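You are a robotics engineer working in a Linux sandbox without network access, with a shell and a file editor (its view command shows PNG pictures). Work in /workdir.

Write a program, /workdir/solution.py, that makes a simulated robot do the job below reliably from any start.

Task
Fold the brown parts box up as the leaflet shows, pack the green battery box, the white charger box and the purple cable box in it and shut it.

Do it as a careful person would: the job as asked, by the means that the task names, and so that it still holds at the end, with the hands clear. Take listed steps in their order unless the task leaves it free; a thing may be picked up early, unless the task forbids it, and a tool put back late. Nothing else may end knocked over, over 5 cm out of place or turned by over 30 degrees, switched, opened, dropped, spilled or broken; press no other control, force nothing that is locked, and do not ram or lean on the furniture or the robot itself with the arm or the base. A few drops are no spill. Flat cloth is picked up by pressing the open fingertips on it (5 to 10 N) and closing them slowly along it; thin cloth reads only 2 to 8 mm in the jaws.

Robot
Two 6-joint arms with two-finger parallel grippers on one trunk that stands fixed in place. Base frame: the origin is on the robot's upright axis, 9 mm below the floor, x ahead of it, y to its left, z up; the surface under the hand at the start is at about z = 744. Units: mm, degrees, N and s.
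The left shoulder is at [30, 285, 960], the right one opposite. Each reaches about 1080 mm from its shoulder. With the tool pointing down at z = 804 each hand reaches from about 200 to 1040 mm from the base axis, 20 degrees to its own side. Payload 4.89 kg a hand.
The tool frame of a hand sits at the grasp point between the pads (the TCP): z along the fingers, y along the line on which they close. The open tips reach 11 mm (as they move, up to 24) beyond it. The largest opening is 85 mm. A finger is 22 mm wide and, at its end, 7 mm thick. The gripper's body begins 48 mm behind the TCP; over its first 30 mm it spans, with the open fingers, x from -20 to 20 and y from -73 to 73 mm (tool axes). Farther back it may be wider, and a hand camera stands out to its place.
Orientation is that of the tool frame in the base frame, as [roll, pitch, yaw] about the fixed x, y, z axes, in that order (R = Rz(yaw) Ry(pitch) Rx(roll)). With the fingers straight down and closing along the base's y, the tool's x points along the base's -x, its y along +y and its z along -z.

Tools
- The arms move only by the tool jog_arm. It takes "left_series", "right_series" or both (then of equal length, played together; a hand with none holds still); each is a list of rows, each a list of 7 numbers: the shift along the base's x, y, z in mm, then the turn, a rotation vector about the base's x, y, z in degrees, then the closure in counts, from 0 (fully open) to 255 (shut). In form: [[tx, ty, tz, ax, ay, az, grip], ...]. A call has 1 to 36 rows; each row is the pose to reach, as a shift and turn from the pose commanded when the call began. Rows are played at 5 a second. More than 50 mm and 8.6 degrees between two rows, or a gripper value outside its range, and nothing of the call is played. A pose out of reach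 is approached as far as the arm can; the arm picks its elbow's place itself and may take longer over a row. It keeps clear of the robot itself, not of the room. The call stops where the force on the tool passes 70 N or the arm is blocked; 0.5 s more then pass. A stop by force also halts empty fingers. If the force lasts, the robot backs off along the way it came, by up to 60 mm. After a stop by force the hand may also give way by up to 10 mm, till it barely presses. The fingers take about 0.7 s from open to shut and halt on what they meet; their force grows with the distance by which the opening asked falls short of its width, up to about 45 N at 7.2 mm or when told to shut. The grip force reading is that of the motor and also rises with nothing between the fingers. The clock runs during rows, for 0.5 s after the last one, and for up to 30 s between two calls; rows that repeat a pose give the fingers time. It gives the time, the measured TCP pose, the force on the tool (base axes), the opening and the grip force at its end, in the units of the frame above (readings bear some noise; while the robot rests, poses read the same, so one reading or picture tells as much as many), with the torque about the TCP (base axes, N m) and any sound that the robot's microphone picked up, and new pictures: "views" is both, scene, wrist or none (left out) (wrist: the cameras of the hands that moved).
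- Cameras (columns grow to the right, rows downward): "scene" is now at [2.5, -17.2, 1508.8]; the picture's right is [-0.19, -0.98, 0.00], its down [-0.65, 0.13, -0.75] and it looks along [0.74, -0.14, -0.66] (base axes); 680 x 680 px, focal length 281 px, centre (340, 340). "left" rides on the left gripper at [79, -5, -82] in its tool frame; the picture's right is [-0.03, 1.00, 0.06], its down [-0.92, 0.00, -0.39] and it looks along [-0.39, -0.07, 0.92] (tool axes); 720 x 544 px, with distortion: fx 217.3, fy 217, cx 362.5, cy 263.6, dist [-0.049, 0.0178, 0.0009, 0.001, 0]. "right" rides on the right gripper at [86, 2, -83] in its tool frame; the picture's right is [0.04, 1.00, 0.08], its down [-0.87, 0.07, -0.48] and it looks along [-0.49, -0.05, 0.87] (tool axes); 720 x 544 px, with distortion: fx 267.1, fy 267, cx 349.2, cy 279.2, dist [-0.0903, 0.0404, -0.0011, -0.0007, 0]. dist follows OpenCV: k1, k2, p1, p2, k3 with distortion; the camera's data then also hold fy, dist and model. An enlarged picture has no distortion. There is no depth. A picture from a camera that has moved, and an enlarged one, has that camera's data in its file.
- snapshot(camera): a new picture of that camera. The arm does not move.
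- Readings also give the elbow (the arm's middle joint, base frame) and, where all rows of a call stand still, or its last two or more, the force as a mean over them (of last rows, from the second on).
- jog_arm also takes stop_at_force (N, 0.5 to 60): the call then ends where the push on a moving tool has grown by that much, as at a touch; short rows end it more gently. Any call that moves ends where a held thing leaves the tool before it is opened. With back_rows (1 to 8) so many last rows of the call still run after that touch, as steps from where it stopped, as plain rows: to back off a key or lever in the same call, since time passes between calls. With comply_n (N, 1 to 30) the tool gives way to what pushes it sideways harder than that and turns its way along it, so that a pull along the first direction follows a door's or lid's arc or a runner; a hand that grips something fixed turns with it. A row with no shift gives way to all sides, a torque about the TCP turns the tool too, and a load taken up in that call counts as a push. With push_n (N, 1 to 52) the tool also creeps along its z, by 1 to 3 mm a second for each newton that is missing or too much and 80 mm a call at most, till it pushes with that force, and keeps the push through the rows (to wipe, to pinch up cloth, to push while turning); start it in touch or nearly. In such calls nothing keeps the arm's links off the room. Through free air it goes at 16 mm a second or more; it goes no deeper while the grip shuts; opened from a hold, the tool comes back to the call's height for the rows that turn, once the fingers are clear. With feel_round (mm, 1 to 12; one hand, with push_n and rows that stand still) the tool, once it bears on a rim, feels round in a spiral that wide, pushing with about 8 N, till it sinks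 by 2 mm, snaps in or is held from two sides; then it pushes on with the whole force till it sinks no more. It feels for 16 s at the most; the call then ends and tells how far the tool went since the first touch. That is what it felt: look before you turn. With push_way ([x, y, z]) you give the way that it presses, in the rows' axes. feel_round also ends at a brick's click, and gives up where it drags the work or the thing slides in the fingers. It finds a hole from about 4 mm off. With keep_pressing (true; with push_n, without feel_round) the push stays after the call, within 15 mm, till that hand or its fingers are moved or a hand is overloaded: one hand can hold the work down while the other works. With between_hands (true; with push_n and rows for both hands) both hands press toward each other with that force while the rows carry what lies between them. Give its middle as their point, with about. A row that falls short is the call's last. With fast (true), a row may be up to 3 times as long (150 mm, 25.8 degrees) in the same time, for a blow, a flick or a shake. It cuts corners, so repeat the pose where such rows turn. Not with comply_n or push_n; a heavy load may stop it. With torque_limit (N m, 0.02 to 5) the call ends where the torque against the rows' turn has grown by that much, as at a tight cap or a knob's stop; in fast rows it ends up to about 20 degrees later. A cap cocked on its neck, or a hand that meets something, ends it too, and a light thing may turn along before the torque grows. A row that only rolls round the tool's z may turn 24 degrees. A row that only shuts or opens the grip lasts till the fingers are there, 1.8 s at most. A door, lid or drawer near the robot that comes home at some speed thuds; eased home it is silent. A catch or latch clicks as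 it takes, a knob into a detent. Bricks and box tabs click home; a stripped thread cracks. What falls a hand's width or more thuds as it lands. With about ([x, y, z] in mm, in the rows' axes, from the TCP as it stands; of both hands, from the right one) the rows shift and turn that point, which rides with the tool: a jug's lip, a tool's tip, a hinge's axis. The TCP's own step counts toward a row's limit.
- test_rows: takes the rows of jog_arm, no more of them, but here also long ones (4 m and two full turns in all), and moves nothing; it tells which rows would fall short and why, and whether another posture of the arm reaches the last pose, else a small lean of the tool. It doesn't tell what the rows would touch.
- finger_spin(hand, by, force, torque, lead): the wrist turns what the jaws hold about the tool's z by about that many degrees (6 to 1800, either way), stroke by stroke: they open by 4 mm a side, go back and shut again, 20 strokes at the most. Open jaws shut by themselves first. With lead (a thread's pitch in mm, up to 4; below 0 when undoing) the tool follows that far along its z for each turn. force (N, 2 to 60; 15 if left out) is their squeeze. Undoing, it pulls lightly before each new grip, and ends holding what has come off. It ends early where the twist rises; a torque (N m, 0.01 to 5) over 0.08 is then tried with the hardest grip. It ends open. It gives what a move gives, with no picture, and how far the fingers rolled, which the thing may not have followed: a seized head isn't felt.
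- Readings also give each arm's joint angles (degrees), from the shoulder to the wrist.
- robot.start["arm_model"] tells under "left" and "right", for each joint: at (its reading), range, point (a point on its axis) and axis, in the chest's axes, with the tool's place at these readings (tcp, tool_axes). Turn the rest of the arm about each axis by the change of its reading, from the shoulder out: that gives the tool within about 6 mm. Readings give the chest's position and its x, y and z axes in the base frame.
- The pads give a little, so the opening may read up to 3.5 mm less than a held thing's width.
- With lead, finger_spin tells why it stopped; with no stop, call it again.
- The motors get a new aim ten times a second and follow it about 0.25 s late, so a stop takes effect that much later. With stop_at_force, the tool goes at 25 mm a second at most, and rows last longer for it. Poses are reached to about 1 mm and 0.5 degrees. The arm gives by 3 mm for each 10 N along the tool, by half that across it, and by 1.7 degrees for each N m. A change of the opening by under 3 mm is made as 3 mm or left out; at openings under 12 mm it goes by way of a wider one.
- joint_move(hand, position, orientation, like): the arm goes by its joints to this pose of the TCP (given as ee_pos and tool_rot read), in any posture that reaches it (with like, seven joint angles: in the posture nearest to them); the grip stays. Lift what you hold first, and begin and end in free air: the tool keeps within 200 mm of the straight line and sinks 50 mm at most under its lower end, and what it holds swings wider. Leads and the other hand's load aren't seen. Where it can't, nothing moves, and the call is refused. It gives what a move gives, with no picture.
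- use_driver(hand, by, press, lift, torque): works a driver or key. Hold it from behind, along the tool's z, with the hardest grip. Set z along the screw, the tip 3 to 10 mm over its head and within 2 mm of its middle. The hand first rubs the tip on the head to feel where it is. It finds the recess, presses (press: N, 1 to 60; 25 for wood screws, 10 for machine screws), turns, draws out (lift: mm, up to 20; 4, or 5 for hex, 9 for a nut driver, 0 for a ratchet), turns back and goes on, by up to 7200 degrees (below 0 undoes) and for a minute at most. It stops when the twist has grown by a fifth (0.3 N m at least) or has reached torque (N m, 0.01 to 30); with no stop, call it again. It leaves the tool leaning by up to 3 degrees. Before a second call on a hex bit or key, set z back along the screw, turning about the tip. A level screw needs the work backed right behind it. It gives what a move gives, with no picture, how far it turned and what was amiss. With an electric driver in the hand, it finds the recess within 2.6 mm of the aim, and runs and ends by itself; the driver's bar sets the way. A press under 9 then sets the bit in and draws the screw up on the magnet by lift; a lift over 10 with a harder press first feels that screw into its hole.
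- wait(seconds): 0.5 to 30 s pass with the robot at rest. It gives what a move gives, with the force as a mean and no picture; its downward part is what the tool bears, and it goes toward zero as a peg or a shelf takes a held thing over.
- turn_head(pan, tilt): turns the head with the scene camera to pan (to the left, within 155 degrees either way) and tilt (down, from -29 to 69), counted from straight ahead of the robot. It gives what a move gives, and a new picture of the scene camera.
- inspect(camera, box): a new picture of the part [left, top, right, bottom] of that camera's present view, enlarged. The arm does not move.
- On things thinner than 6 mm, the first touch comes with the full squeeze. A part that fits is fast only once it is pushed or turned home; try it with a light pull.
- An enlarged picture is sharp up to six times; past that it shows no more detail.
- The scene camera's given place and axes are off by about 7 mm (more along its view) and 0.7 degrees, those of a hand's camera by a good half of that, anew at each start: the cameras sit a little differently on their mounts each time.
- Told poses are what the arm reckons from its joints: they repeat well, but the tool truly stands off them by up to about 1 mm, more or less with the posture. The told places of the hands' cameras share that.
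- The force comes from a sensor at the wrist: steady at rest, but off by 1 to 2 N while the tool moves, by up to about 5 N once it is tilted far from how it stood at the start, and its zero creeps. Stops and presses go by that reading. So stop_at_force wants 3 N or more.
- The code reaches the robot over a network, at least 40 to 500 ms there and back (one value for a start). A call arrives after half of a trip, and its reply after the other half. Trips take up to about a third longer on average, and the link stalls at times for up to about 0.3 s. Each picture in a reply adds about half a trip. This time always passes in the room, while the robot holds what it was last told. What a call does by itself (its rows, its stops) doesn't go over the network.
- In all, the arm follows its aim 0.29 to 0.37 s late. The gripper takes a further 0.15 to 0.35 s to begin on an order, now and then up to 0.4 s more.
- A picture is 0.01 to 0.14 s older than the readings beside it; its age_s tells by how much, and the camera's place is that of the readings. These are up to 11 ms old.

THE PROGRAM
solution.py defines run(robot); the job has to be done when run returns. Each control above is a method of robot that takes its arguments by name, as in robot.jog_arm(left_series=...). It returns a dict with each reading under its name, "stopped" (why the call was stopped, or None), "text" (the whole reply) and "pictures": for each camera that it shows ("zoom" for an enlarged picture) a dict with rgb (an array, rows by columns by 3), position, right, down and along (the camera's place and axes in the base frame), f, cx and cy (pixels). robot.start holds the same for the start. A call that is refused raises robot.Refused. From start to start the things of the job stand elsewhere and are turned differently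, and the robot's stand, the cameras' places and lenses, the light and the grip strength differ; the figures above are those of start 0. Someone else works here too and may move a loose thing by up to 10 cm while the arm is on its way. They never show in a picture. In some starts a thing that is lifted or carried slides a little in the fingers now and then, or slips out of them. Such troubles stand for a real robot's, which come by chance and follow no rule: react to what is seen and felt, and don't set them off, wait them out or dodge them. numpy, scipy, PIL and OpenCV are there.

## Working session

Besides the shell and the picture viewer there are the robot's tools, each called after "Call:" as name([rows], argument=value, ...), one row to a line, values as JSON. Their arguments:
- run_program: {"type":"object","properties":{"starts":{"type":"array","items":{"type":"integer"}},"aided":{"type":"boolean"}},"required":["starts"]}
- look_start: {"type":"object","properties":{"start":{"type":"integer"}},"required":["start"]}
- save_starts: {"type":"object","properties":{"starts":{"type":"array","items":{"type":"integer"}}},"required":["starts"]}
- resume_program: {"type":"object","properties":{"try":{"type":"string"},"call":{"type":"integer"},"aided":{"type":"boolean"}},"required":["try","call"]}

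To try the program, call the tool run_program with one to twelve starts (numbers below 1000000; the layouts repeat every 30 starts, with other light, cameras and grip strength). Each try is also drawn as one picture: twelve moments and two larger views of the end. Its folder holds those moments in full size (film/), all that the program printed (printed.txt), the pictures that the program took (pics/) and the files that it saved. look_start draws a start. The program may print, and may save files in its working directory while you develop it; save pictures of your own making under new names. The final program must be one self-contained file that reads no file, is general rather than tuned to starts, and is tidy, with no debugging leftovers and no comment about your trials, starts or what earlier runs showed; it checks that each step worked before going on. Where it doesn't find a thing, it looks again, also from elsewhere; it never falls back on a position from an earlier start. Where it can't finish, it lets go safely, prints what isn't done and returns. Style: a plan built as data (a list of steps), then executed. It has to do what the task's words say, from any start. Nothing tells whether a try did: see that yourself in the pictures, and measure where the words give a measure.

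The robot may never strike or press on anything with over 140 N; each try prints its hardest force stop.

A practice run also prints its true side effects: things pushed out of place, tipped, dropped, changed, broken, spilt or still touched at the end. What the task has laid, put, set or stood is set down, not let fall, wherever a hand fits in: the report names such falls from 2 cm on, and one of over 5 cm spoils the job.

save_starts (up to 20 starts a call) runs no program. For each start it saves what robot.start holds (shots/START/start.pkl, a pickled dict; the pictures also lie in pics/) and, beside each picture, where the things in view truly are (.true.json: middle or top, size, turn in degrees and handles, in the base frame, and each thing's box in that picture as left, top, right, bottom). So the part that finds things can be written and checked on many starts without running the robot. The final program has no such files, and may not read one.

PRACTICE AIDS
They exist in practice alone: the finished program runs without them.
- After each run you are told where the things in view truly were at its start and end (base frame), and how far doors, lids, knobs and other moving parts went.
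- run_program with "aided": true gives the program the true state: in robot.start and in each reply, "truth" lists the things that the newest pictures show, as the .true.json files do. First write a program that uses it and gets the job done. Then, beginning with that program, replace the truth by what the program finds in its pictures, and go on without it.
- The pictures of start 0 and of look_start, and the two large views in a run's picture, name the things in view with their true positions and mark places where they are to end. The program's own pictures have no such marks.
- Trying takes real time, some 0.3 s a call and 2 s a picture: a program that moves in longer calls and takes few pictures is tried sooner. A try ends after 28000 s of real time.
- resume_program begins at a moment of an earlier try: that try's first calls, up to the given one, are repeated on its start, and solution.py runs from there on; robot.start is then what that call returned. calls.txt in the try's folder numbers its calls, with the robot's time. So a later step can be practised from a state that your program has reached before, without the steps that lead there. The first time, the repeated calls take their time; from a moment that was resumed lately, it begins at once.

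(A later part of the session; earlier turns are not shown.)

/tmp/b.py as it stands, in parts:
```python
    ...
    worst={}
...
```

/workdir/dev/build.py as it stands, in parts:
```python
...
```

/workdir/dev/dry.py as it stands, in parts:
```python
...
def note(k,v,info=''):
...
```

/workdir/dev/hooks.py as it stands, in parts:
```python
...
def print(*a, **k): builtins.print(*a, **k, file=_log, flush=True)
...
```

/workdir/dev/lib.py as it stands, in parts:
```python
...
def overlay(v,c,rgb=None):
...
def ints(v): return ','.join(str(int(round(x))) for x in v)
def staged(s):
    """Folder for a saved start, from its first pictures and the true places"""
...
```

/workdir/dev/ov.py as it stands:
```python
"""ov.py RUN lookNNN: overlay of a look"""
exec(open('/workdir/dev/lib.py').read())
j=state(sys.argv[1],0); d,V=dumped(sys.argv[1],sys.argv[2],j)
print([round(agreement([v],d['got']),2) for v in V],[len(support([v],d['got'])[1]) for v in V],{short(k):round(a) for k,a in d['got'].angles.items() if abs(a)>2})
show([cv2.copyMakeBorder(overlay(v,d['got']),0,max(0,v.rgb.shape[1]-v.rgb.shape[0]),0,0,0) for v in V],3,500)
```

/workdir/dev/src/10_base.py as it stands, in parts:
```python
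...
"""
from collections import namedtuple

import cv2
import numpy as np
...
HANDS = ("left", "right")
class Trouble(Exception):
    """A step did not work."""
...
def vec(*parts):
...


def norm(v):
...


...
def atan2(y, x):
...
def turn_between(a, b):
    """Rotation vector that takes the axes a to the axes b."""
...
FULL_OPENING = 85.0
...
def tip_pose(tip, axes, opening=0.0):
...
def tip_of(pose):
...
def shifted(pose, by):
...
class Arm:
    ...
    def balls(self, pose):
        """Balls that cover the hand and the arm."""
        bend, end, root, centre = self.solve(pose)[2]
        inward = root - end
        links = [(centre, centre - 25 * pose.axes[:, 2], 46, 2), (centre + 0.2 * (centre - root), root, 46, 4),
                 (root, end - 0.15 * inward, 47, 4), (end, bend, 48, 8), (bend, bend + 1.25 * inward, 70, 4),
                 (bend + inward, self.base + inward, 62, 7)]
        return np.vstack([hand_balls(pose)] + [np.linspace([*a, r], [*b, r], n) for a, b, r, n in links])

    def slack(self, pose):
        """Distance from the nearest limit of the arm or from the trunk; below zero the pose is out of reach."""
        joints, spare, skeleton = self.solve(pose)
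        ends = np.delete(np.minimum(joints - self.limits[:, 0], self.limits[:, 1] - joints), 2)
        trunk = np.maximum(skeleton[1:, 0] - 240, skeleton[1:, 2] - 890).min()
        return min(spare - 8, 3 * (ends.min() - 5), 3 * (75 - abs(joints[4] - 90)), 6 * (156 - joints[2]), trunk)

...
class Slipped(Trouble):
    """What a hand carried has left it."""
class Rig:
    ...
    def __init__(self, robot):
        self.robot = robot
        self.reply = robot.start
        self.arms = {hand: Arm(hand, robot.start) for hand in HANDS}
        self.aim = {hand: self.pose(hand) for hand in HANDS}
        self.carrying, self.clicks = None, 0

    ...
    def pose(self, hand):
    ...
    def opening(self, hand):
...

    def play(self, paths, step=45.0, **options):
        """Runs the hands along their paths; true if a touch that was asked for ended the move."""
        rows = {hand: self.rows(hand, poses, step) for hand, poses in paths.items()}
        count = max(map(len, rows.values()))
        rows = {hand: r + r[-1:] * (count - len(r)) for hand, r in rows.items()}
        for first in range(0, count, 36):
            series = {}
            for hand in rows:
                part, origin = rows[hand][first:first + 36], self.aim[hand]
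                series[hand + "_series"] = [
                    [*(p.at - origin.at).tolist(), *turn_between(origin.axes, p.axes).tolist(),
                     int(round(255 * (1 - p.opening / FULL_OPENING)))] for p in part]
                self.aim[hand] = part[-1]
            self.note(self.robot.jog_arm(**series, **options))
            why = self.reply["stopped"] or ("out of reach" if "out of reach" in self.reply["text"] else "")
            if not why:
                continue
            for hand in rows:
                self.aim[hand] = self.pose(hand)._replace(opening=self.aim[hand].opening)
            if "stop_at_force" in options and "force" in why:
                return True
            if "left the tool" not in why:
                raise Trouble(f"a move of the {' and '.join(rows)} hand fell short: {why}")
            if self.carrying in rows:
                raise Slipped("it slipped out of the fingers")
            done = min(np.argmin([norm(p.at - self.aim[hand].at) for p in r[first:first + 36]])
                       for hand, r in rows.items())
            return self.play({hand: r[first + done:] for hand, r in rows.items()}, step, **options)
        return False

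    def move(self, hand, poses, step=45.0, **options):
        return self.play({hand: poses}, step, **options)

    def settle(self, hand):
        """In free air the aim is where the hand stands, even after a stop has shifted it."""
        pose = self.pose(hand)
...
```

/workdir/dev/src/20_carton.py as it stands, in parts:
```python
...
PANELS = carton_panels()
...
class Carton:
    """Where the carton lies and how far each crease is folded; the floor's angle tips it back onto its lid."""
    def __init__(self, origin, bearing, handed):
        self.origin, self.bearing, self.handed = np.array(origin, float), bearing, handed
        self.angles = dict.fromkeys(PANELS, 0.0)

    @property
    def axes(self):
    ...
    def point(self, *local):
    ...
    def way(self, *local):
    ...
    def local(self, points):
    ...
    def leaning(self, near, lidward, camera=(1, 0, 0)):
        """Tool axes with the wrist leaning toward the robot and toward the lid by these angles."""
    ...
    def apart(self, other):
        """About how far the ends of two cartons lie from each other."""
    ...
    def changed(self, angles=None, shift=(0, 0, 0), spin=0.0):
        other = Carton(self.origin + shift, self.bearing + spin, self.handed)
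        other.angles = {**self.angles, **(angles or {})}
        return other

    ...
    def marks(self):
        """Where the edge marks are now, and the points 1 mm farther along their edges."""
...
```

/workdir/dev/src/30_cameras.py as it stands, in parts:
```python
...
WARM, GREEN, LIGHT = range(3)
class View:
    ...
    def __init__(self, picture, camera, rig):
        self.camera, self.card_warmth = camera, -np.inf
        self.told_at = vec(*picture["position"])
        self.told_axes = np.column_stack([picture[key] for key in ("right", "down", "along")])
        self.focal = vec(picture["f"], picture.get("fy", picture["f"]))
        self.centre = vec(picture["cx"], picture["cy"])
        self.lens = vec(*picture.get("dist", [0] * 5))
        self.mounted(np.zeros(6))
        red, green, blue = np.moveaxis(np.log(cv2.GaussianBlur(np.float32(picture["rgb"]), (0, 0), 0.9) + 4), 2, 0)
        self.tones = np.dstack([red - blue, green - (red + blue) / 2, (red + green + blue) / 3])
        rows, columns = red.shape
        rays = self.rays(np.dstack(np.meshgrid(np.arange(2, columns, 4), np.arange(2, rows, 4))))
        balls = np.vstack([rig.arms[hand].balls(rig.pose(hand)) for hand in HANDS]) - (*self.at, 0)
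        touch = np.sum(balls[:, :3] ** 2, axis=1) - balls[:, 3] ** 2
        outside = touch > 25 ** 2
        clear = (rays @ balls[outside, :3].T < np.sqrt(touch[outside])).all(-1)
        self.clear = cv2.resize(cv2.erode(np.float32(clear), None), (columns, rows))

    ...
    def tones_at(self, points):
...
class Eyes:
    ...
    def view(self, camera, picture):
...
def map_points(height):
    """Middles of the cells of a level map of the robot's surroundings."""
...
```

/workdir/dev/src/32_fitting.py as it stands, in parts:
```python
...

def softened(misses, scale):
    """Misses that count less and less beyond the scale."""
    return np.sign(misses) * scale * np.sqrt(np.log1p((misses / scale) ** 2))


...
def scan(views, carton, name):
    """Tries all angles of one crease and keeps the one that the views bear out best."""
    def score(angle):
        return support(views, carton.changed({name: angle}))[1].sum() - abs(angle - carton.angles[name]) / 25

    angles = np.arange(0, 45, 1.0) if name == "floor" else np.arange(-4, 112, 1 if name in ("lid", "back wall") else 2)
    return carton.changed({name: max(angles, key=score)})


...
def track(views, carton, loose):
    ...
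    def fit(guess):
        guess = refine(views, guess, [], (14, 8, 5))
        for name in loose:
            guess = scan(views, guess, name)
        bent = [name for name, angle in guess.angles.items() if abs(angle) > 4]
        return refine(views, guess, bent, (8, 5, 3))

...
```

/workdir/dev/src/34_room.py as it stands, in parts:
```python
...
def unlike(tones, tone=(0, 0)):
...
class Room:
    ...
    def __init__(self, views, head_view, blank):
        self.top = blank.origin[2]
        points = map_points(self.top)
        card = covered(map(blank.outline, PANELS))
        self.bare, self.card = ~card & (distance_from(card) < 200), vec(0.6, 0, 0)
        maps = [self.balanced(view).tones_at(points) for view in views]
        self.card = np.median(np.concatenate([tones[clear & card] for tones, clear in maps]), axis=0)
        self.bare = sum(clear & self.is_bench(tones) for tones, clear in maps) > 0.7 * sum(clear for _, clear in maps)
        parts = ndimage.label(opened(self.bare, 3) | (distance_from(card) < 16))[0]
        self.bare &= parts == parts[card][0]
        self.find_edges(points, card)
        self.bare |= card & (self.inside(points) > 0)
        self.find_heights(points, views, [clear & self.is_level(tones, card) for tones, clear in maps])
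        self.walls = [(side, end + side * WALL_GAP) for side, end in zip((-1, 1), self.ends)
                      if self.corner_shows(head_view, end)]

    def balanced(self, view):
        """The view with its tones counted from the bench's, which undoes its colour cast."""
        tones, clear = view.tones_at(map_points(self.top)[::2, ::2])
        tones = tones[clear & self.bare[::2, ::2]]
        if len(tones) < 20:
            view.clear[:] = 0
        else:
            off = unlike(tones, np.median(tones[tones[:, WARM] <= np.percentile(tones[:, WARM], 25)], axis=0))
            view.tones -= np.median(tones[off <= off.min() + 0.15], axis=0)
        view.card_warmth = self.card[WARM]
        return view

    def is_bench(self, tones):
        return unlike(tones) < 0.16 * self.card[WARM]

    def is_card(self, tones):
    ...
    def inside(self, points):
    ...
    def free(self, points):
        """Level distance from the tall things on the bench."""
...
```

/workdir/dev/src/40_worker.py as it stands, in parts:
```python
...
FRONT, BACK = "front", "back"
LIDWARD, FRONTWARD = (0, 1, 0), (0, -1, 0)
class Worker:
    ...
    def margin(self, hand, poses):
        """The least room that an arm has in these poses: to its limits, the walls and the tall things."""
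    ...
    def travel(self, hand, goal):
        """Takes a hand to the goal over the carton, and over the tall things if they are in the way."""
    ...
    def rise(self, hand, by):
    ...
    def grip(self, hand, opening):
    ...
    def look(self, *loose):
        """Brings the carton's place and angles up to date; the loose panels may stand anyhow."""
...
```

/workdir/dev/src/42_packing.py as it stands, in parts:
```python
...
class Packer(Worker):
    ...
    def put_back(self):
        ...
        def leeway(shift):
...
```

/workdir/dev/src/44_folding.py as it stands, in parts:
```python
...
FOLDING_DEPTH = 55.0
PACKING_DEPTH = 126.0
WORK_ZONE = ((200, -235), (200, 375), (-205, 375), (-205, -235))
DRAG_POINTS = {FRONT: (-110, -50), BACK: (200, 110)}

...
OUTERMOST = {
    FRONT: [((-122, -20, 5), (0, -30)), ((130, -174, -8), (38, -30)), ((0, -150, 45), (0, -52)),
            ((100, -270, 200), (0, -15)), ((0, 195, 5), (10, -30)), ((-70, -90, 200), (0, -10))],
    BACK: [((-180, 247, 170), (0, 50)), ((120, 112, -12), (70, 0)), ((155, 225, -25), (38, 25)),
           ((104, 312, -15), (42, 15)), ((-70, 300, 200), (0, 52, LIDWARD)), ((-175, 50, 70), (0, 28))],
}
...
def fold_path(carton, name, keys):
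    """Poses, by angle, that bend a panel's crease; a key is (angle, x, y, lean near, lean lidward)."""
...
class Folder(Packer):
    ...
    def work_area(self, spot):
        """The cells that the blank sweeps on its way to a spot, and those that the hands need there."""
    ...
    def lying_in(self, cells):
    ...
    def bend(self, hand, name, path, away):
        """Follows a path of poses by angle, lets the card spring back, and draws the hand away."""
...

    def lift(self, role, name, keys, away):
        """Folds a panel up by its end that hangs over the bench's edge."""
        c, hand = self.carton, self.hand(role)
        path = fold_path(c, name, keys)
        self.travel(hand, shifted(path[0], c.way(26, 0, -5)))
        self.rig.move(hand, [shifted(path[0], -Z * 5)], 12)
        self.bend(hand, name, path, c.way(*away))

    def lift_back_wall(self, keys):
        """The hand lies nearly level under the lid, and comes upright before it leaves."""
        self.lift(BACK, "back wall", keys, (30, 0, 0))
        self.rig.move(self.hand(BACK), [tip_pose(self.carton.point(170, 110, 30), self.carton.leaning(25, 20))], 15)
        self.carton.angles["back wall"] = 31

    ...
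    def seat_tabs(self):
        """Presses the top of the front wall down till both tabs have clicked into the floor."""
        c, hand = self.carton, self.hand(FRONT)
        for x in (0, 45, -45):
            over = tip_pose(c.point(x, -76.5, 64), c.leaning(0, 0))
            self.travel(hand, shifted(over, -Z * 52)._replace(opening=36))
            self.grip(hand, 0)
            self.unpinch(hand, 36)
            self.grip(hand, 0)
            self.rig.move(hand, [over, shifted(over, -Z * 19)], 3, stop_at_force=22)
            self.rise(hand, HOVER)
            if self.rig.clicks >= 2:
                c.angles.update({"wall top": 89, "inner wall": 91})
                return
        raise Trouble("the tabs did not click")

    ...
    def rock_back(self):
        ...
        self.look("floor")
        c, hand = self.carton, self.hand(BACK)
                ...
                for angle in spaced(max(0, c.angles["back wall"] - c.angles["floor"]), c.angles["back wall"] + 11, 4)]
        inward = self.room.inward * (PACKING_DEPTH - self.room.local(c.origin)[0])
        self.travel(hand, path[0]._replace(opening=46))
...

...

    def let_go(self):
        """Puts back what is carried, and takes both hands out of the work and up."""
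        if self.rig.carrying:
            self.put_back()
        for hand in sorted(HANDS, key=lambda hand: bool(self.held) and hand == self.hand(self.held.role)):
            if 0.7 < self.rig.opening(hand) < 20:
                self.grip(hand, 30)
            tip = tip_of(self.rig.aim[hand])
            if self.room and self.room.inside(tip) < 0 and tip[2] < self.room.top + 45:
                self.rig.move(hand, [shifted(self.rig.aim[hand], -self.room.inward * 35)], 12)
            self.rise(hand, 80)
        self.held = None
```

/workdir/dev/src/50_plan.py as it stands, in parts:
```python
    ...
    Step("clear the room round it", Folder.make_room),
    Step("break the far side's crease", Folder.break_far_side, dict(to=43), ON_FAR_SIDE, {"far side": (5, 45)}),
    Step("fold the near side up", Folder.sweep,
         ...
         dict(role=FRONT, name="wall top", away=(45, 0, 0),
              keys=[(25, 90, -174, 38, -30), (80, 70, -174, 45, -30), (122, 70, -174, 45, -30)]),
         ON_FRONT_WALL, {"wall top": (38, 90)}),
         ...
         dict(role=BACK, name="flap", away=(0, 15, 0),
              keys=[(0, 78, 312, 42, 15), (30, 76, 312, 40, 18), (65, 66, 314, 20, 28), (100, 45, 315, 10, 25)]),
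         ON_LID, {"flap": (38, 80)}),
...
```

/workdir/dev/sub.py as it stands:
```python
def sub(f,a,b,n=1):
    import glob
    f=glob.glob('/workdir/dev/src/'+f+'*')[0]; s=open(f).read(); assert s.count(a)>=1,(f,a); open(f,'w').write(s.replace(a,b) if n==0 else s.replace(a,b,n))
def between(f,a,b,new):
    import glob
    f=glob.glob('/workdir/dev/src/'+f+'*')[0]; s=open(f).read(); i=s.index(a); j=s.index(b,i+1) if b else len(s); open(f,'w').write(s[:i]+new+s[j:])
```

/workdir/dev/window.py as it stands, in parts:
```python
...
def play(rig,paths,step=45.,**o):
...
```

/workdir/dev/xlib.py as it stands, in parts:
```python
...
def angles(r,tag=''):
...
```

```bash
cd /workdir; cp -r dev/src /tmp/src_ctx4; cat > /tmp/e.py <<'E'
exec(open('/workdir/dev/sub.py').read())
sub('10','from collections import namedtuple\n','from collections import namedtuple\nfrom contextlib import suppress\n')
sub('10','''(root, end - 0.15 * inward, 47, 4), (end, bend, 48, 8), (bend, bend + 1.25 * inward, 70, 4),
                 (bend + inward, self.base + inward, 62, 7)]''','''(root, end - 0.15 * inward, 47, 4), (end, bend, 48, 8),
                 (bend + 0.15 * inward, bend + 1.25 * inward, 70, 4), (bend + inward, self.base + inward, 62, 7)]''')
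sub('10','skeleton[1:, 0] - 240, skeleton[1:, 2] - 890','skeleton[1:, 0] - 224, skeleton[1:, 2] - 882')
sub('10','self.carrying, self.clicks = None, 0','self.carrying, self.clicks, self.way_back = None, 0, {}')
between('10','    def play(self','    def move(self','''    def play(self, paths, step=45.0, **options):
        """Runs the hands along their paths; true if a touch that was asked for ended the move."""
        rows = {hand: self.rows(hand, poses, step) for hand, poses in paths.items()}
        count = max(map(len, rows.values()))
        rows = {hand: [self.aim[hand], *r, *r[-1:] * (count - len(r))] for hand, r in rows.items()}
        self.way_back = {}
        for first in range(0, count, 36):
            parts, series = {hand: r[first:first + 37] for hand, r in rows.items()}, {}
            for hand, (origin, *part) in parts.items():
                series[hand + "_series"] = [
                    [*(p.at - origin.at).tolist(), *turn_between(origin.axes, p.axes).tolist(),
                     int(round(255 * (1 - p.opening / FULL_OPENING)))] for p in part]
            self.note(self.robot.jog_arm(**series, **options))
            why = self.reply["stopped"] or ("out of reach" if "out of reach" in self.reply["text"] else "")
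            for hand, part in parts.items():
                self.aim[hand] = self.pose(hand)._replace(opening=part[-1].opening) if why else part[-1]
            if not why:
                continue
            done = first + min(np.argmin([norm(p.at - self.aim[hand].at) for p in part]) for hand, part in parts.items())
            self.way_back = {hand: r[done::-1][:7] for hand, r in rows.items()}
            if "stop_at_force" in options and "force" in why:
                return True
            if "left the tool" not in why:
                raise Trouble(f"a move of the {' and '.join(rows)} hand fell short: {why}")
            if self.carrying in rows:
                raise Slipped("it slipped out of the fingers")
            return self.play({hand: r[max(done, 1):] for hand, r in rows.items()}, step, **options)
        return False

    def back_off(self):
        """Goes back a little the way that a stopped move came."""
        if self.way_back:
            self.play(self.way_back, 20)

''')
sub('20','''        self.angles = dict.fromkeys(PANELS, 0.0)
''','''        self.angles = dict.fromkeys(PANELS, 0.0)
        self.locked = ()
''')
sub('20','other.angles = {**self.angles, **(angles or {})}','other.angles, other.locked = {**self.angles, **(angles or {})}, self.locked')
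sub('32','if abs(angle) > 4]','if abs(angle) > 4 and name not in carton.locked]')
sub('32','''    angles = np.arange(0, 45, 1.0) if name == "floor" else np.arange(-4, 112, 1 if name in ("lid", "back wall") else 2)
    return carton.changed({name: max(angles, key=score)})''','''    return carton.changed({name: max(SWINGS.get(name, range(-4, 112, 2)), key=score)})''')
sub('32','''

def softened''','''SWINGS = {"floor": range(45), "front wall": range(-4, 92, 2), "back wall": range(-4, 112), "lid": range(-4, 112)}


def softened''')
sub('30','self.camera, self.card_warmth = camera, -np.inf','self.camera, self.cast, self.card_warmth = camera, np.zeros(3), -np.inf')
sub('34','''        self.top = blank.origin[2]
''','''        self.top, self.casts = blank.origin[2], {}
''')
between('34','    def balanced','    def is_bench','''    def balanced(self, view):
        """The view with its tones counted from the bench's, which undoes its camera's colour cast."""
        tones, clear = view.tones_at(map_points(self.top)[::2, ::2])
        tones = tones[clear & self.bare[::2, ::2]] + view.cast
        if view.camera not in self.casts and len(tones) >= 20:
            self.casts[view.camera] = np.median(tones[tones[:, WARM] <= np.percentile(tones[:, WARM], 25)], axis=0)
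        cast = self.casts.get(view.camera, view.cast)
        bench = tones[unlike(tones, cast) < 0.17]
        if len(bench) >= 20:
            cast = np.median(bench, axis=0)
        view.tones -= cast - view.cast
        view.cast, view.card_warmth = cast, self.card[WARM]
        return view

''')
sub('44','''                c.angles.update({"wall top": 89, "inner wall": 91})
''','''                c.locked = [name for name in PANELS if name.endswith(("side", "front ear"))] + ROLLED_WALL
                c.angles.update(dict.fromkeys(c.locked, 90))
''')
sub('44','''DRAG_POINTS =''','''ROLLED_WALL = ["front wall", "wall top", "inner wall"]
DRAG_POINTS =''')
between('44','    def lift(self','    def lift_back_wall','''    def slide_back(self, x, y):
        """If the carton has wandered, the holding hand slides it till this point of it lies as planned."""
        for _ in range(3):
            off = self.spot.point(x, y, 0) - self.carton.point(x, y, 0)
            if -10 < off @ self.room.inward - 5 < 10 and norm(off) < 30:
                return
            hand = self.hand(self.held.role)
            self.rig.move(hand, [shifted(self.rig.aim[hand], off)] * 2, 5)
            self.carton = self.carton.changed(shift=off)
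            self.look()
        raise Trouble("the carton does not slide back to the bench's edge")

    def lift(self, role, name, keys, away):
        """Folds a panel up by its end that hangs over the bench's edge."""
        self.slide_back(*keys[0][1:3])
        c, hand = self.carton, self.hand(role)
        path = fold_path(c, name, keys)
        self.travel(hand, shifted(path[0], c.way(26, 0, -5)))
        self.rig.move(hand, [shifted(path[0], -Z * 5)], 12)
        self.bend(hand, name, path, c.way(*away))

''')
sub('44','if -10 < off @ self.room.inward - 5 < 10 and','if -5 < off @ self.room.inward < 15 and')
sub('44','''inward = self.room.inward * (PACKING_DEPTH - self.room.local(c.origin)[0])''','''inward = self.spot.point(*PACKING_PLACE) - c.origin''')
sub('44','PACKING_DEPTH = 126.0','PACKING_PLACE = (-71, -30, 0)')
between('44','    def let_go',None,'''    def let_go(self):
        """Backs off from what stopped a move, puts back what is carried, and takes both hands out of the work."""
        with suppress(Trouble):
            self.rig.back_off()
        if self.rig.carrying:
            with suppress(Trouble):
                self.put_back()
        for hand in sorted(HANDS, key=lambda hand: bool(self.held) and hand == self.hand(self.held.role)):
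            with suppress(Trouble):
                self.withdraw(hand)
        self.held = None

    def withdraw(self, hand):
        if 0.7 < self.rig.opening(hand) < 20:
            self.grip(hand, 30)
        tip = tip_of(self.rig.aim[hand])
        if self.room and self.room.inside(tip) < 0 and tip[2] < self.room.top + 45:
            self.rig.move(hand, [shifted(self.rig.aim[hand], -self.room.inward * 30)], 12)
        self.rise(hand, 80)
''')
sub('50','keys=[(25, 90, -174, 38, -30), (80, 70','keys=[(25, 90, -174, 38, -14), (80, 70')
sub('50','[(0, 78, 312, 42, 15), (30, 76, 312, 40, 18), (65, 66, 314, 20, 28), (100, 45, 315, 10, 25)]','[(0, 78, 312, 42, 4), (30, 76, 312, 40, 6), (65, 66, 314, 20, 18), (100, 45, 315, 10, 22)]')
sub('50','{"far side": (5, 45)}','{"far side": (3, 45)}')
E
python3 /tmp/e.py; python3 /tmp/b.py; for g in "19 22 23 20" "28 29 12 1 16"; do OFFS="(-30,0,30,60)" python3 dev/window.py $g | grep -v poses & done; wait; SKIP=pack,make_room python3 dev/dry.py 12 0
```

```text
311 poses
28 624,113,730 -88
   5 back slack 14 180,45,-24 36,15 44,48,123,206,103,42 ['331,-155,858', '238,-59,858', '296,-2,916']
   10 front slack 4 110,-170,25 42,-22 -14,47,154,239,66,6 ['228,460,883', '259,330,883', '335,349,945']
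   16 back slack 4 126,115,7 64,10 44,62,120,241,122,27 ['321,-170,767', '228,-73,767', '265,-38,853']
   24 back room 24 -87,276,118 -4,52 ball 18 -260,207 1286
23 621,85,737 -84
   5 back slack 14 180,45,-24 36,15 39,46,129,212,98,36 ['323,-203,863', '238,-100,863', '300,-49,923']
   10 front slack 12 110,-170,25 42,-22 -4,46,153,241,74,16 ['236,432,885', '246,299,885', '320,304,952']
   16 back slack 10 126,115,7 64,10 38,62,126,249,114,22 ['316,-221,772', '234,-115,772', '272,-86,860']
19 edge 618: -30: r15b24 s40b7 | +0: r28b24 s30b7 | +30: r41b24 s19b7 | +60: r54b24 s6b7 | 
22 edge 598: -30: r15b18 s25b16 | +0: r29b24 s29b16 | +30: r42b24 s28b16 | +60: r54b24 s21f10 | 
23 edge 572: -30: r-7b18 s-2b16 | +0: r12b18 s9b16 | +30: r32b18 s11b16 | +60: r48b24 s4f10 | 
20 edge 575: -30: r13b18 s-15b19 | +0: r32b18 s1b19 | +30: r48b24 s3b16 | +60: r59b24 s3b16 | 
28 edge 574: -30: r-11b18 s5b16 | +0: r7b24 s5b16 | +30: r18b24 s5b16 | +60: r30b24 s3f10 | 
29 edge 596: -30: r15b18 s22b16 | +0: r28b24 s26b16 | +30: r40b24 s26b16 | +60: r52b24 s16f10 | 
12 edge 574: -30: r251b24 s-1b16 | +0: r263b24 s0b16 | +30: r275b24 s2b16 | +60: r287b24 s4b16 | 
1 edge 637: -30: r27f10 s38b16 | +0: r44f12 s26b16 | +30: r59f12 s15b16 | +60: r72f12 s4b16 | 
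16 edge 587: -30: r71f10 s17b16 | +0: r84f12 s13b16 | +30: r97f12 s1b16 | +60: r110f12 s-10b16 | 

 0  spot 671,32 pw [1] F slack 2; B slack 9 [3] B slack 9 [19] B travel 11
```

```bash
cd /workdir; cat > /tmp/e.py <<'E'
exec(open('/workdir/dev/sub.py').read())
between('44','OUTERMOST = {','# Edges of the shut','''OUTERMOST = {
    FRONT: [((-122, -20, 5), (0, -30)), ((112, -170, 22), (42, -22)), ((0, -150, 45), (0, -52)),
            ((100, -270, 200), (0, -15)), ((0, 195, 5), (10, -30)), ((-70, -120, 200), (0, -10))],
    BACK: [((-180, 247, 170), (0, 50)), ((126, 115, 7), (64, 10)), ((159, 225, -25), (38, 25)),
           ((66, 330, 0), (33, 12)), ((-87, 276, 118), (0, 52, LIDWARD)), ((-175, 50, 70), (0, 28)),
           ((180, 45, -24), (36, 15))],
}

''')
between('44','        def leeway(spot):','    def work_area','''        def leeways(spot):
            return vec(room.free(spot.marks()[0]).min(), *(
                self.margin(self.hand(role), [tip_pose(spot.point(*tip), spot.leaning(*lean))])
                for role, poses in OUTERMOST.items() for tip, lean in poses))

        def cost(spot):
            cramped = 25 * np.exp(-leeways(spot) / 12).sum()
            return cramped + c.apart(spot) / 30 + 5 * len(self.lying_in(self.work_area(spot)))

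        bearing = atan2(room.inward[1], room.inward[0]) - 90 * c.handed
        self.spot = min((Carton(room.point(FOLDING_DEPTH, along), bearing, c.handed)
                         for along in np.arange(room.ends[0] + 200, room.ends[1] - 200, 15)), key=cost)
        if leeways(self.spot).min() < -15:
            raise Trouble("there is no place at the bench's edge that both hands can work at")

''')
E
python3 /tmp/e.py; for g in "$(seq -s' ' 0 14)" "$(seq -s' ' 15 29)"; do OFFS="(0,)" python3 dev/window.py $g | grep -v poses | sed 's/ edge / /; s/ +0://' | tr -d '\n' & done; wait; echo; cat > /tmp/f.py <<'E'
exec(open('/workdir/dev/lib.py').read())
for s in (26,12):
    j=staged(s); r=j.room; print(s,'inward',atan2(r.inward[1],r.inward[0]),'robot',r.local(vec(0,0,0)),'ends',r.ends,r.walls,'carton',ints(j.carton.origin),j.carton.bearing,j.carton.handed, [ints(r.point(0,e)) for e in r.ends])
print([round(float(atan2(*staged(s).room.inward[1::-1]))) for s in range(30)])
E
python3 /tmp/f.py; cp shots/26/pics/*scene.png dev/v.png
```

```text
15 633: r57b24 s34b16 | 16 587: r71f10 s17b16 | 17 600: r40b24 s20b19 | 18 581: r181b5 s18f10 | 19 618: r28b24 s30b7 | 20 575: r59b24 s3b16 | 21 622: r69f10 s38b7 | 22 598: r36b24 s29b16 | 23 572: r32b18 s11b16 | 24 602: r48b24 s34b16 | 25 596: r130b24 s28b16 | 26 600: r-16b24 s-254f10 | 27 664: r86b24 s29b7 | 28 574: r12b24 s5b16 | 29 596: r34b24 s26b16 | 0 617: r54b24 s33b16 | 1 637: r44f12 s26b16 | 2 636: r39b24 s21b7 | 3 667: r56b24 s21f24 | 4 625: r106b24 s42b16 | 5 651: r35b18 s20b7 | 6 605: r270b24 s23b19 | 7 607: r42b24 s39b16 | 8 659: r50b24 s33b16 | 9 594: r165b24 s23b16 | 10 571: r179b5 s14b16 | 11 623: r54b18 s24b16 | 12 574: r263b24 s0b16 | 13 613: r30f24 s35b7 | 14 626: r35b18 s31b16 | 
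26 inward 38.174060549001375 robot (np.float64(-599.6306089975924), np.float64(95.25976210163108)) ends [-529.7  655. ] [(-1, np.float64(-544.6654828758278))] carton 580,494,741 -33.0 1 ['858,-121,741', '125,811,741']
12 inward -2.279689121642387 robot (np.float64(-574.0950110760613), np.float64(181.94877897080988)) ends [-695.5  505.8] [(-1, np.float64(-710.4961793683466))] carton 712,-356,728 210.0 1 ['539,-900,728', '587,301,728']
[2, 3, 4, -6, -3, 5, -6, 3, -4, -3, -7, 5, -2, -3, 5, 2, -2, -1, -3, 4, 0, -4, 2, 6, 3, -5, 38, -6, 2, 2]
```

View /workdir/dev/v.png

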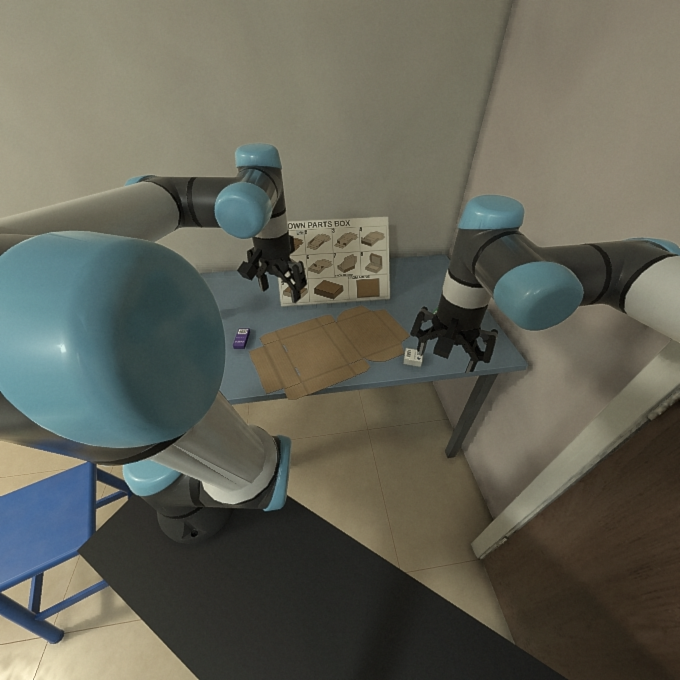

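```bash
cd /workdir
python3 dev/build.py; python3 dev/dry.py 0 0 28 | cut -c1-300
```

```text
 0  spot 670,47 pw [24] hands -6
 28  spot 626,83 g [10] F slack -2 [24] hands -6
```

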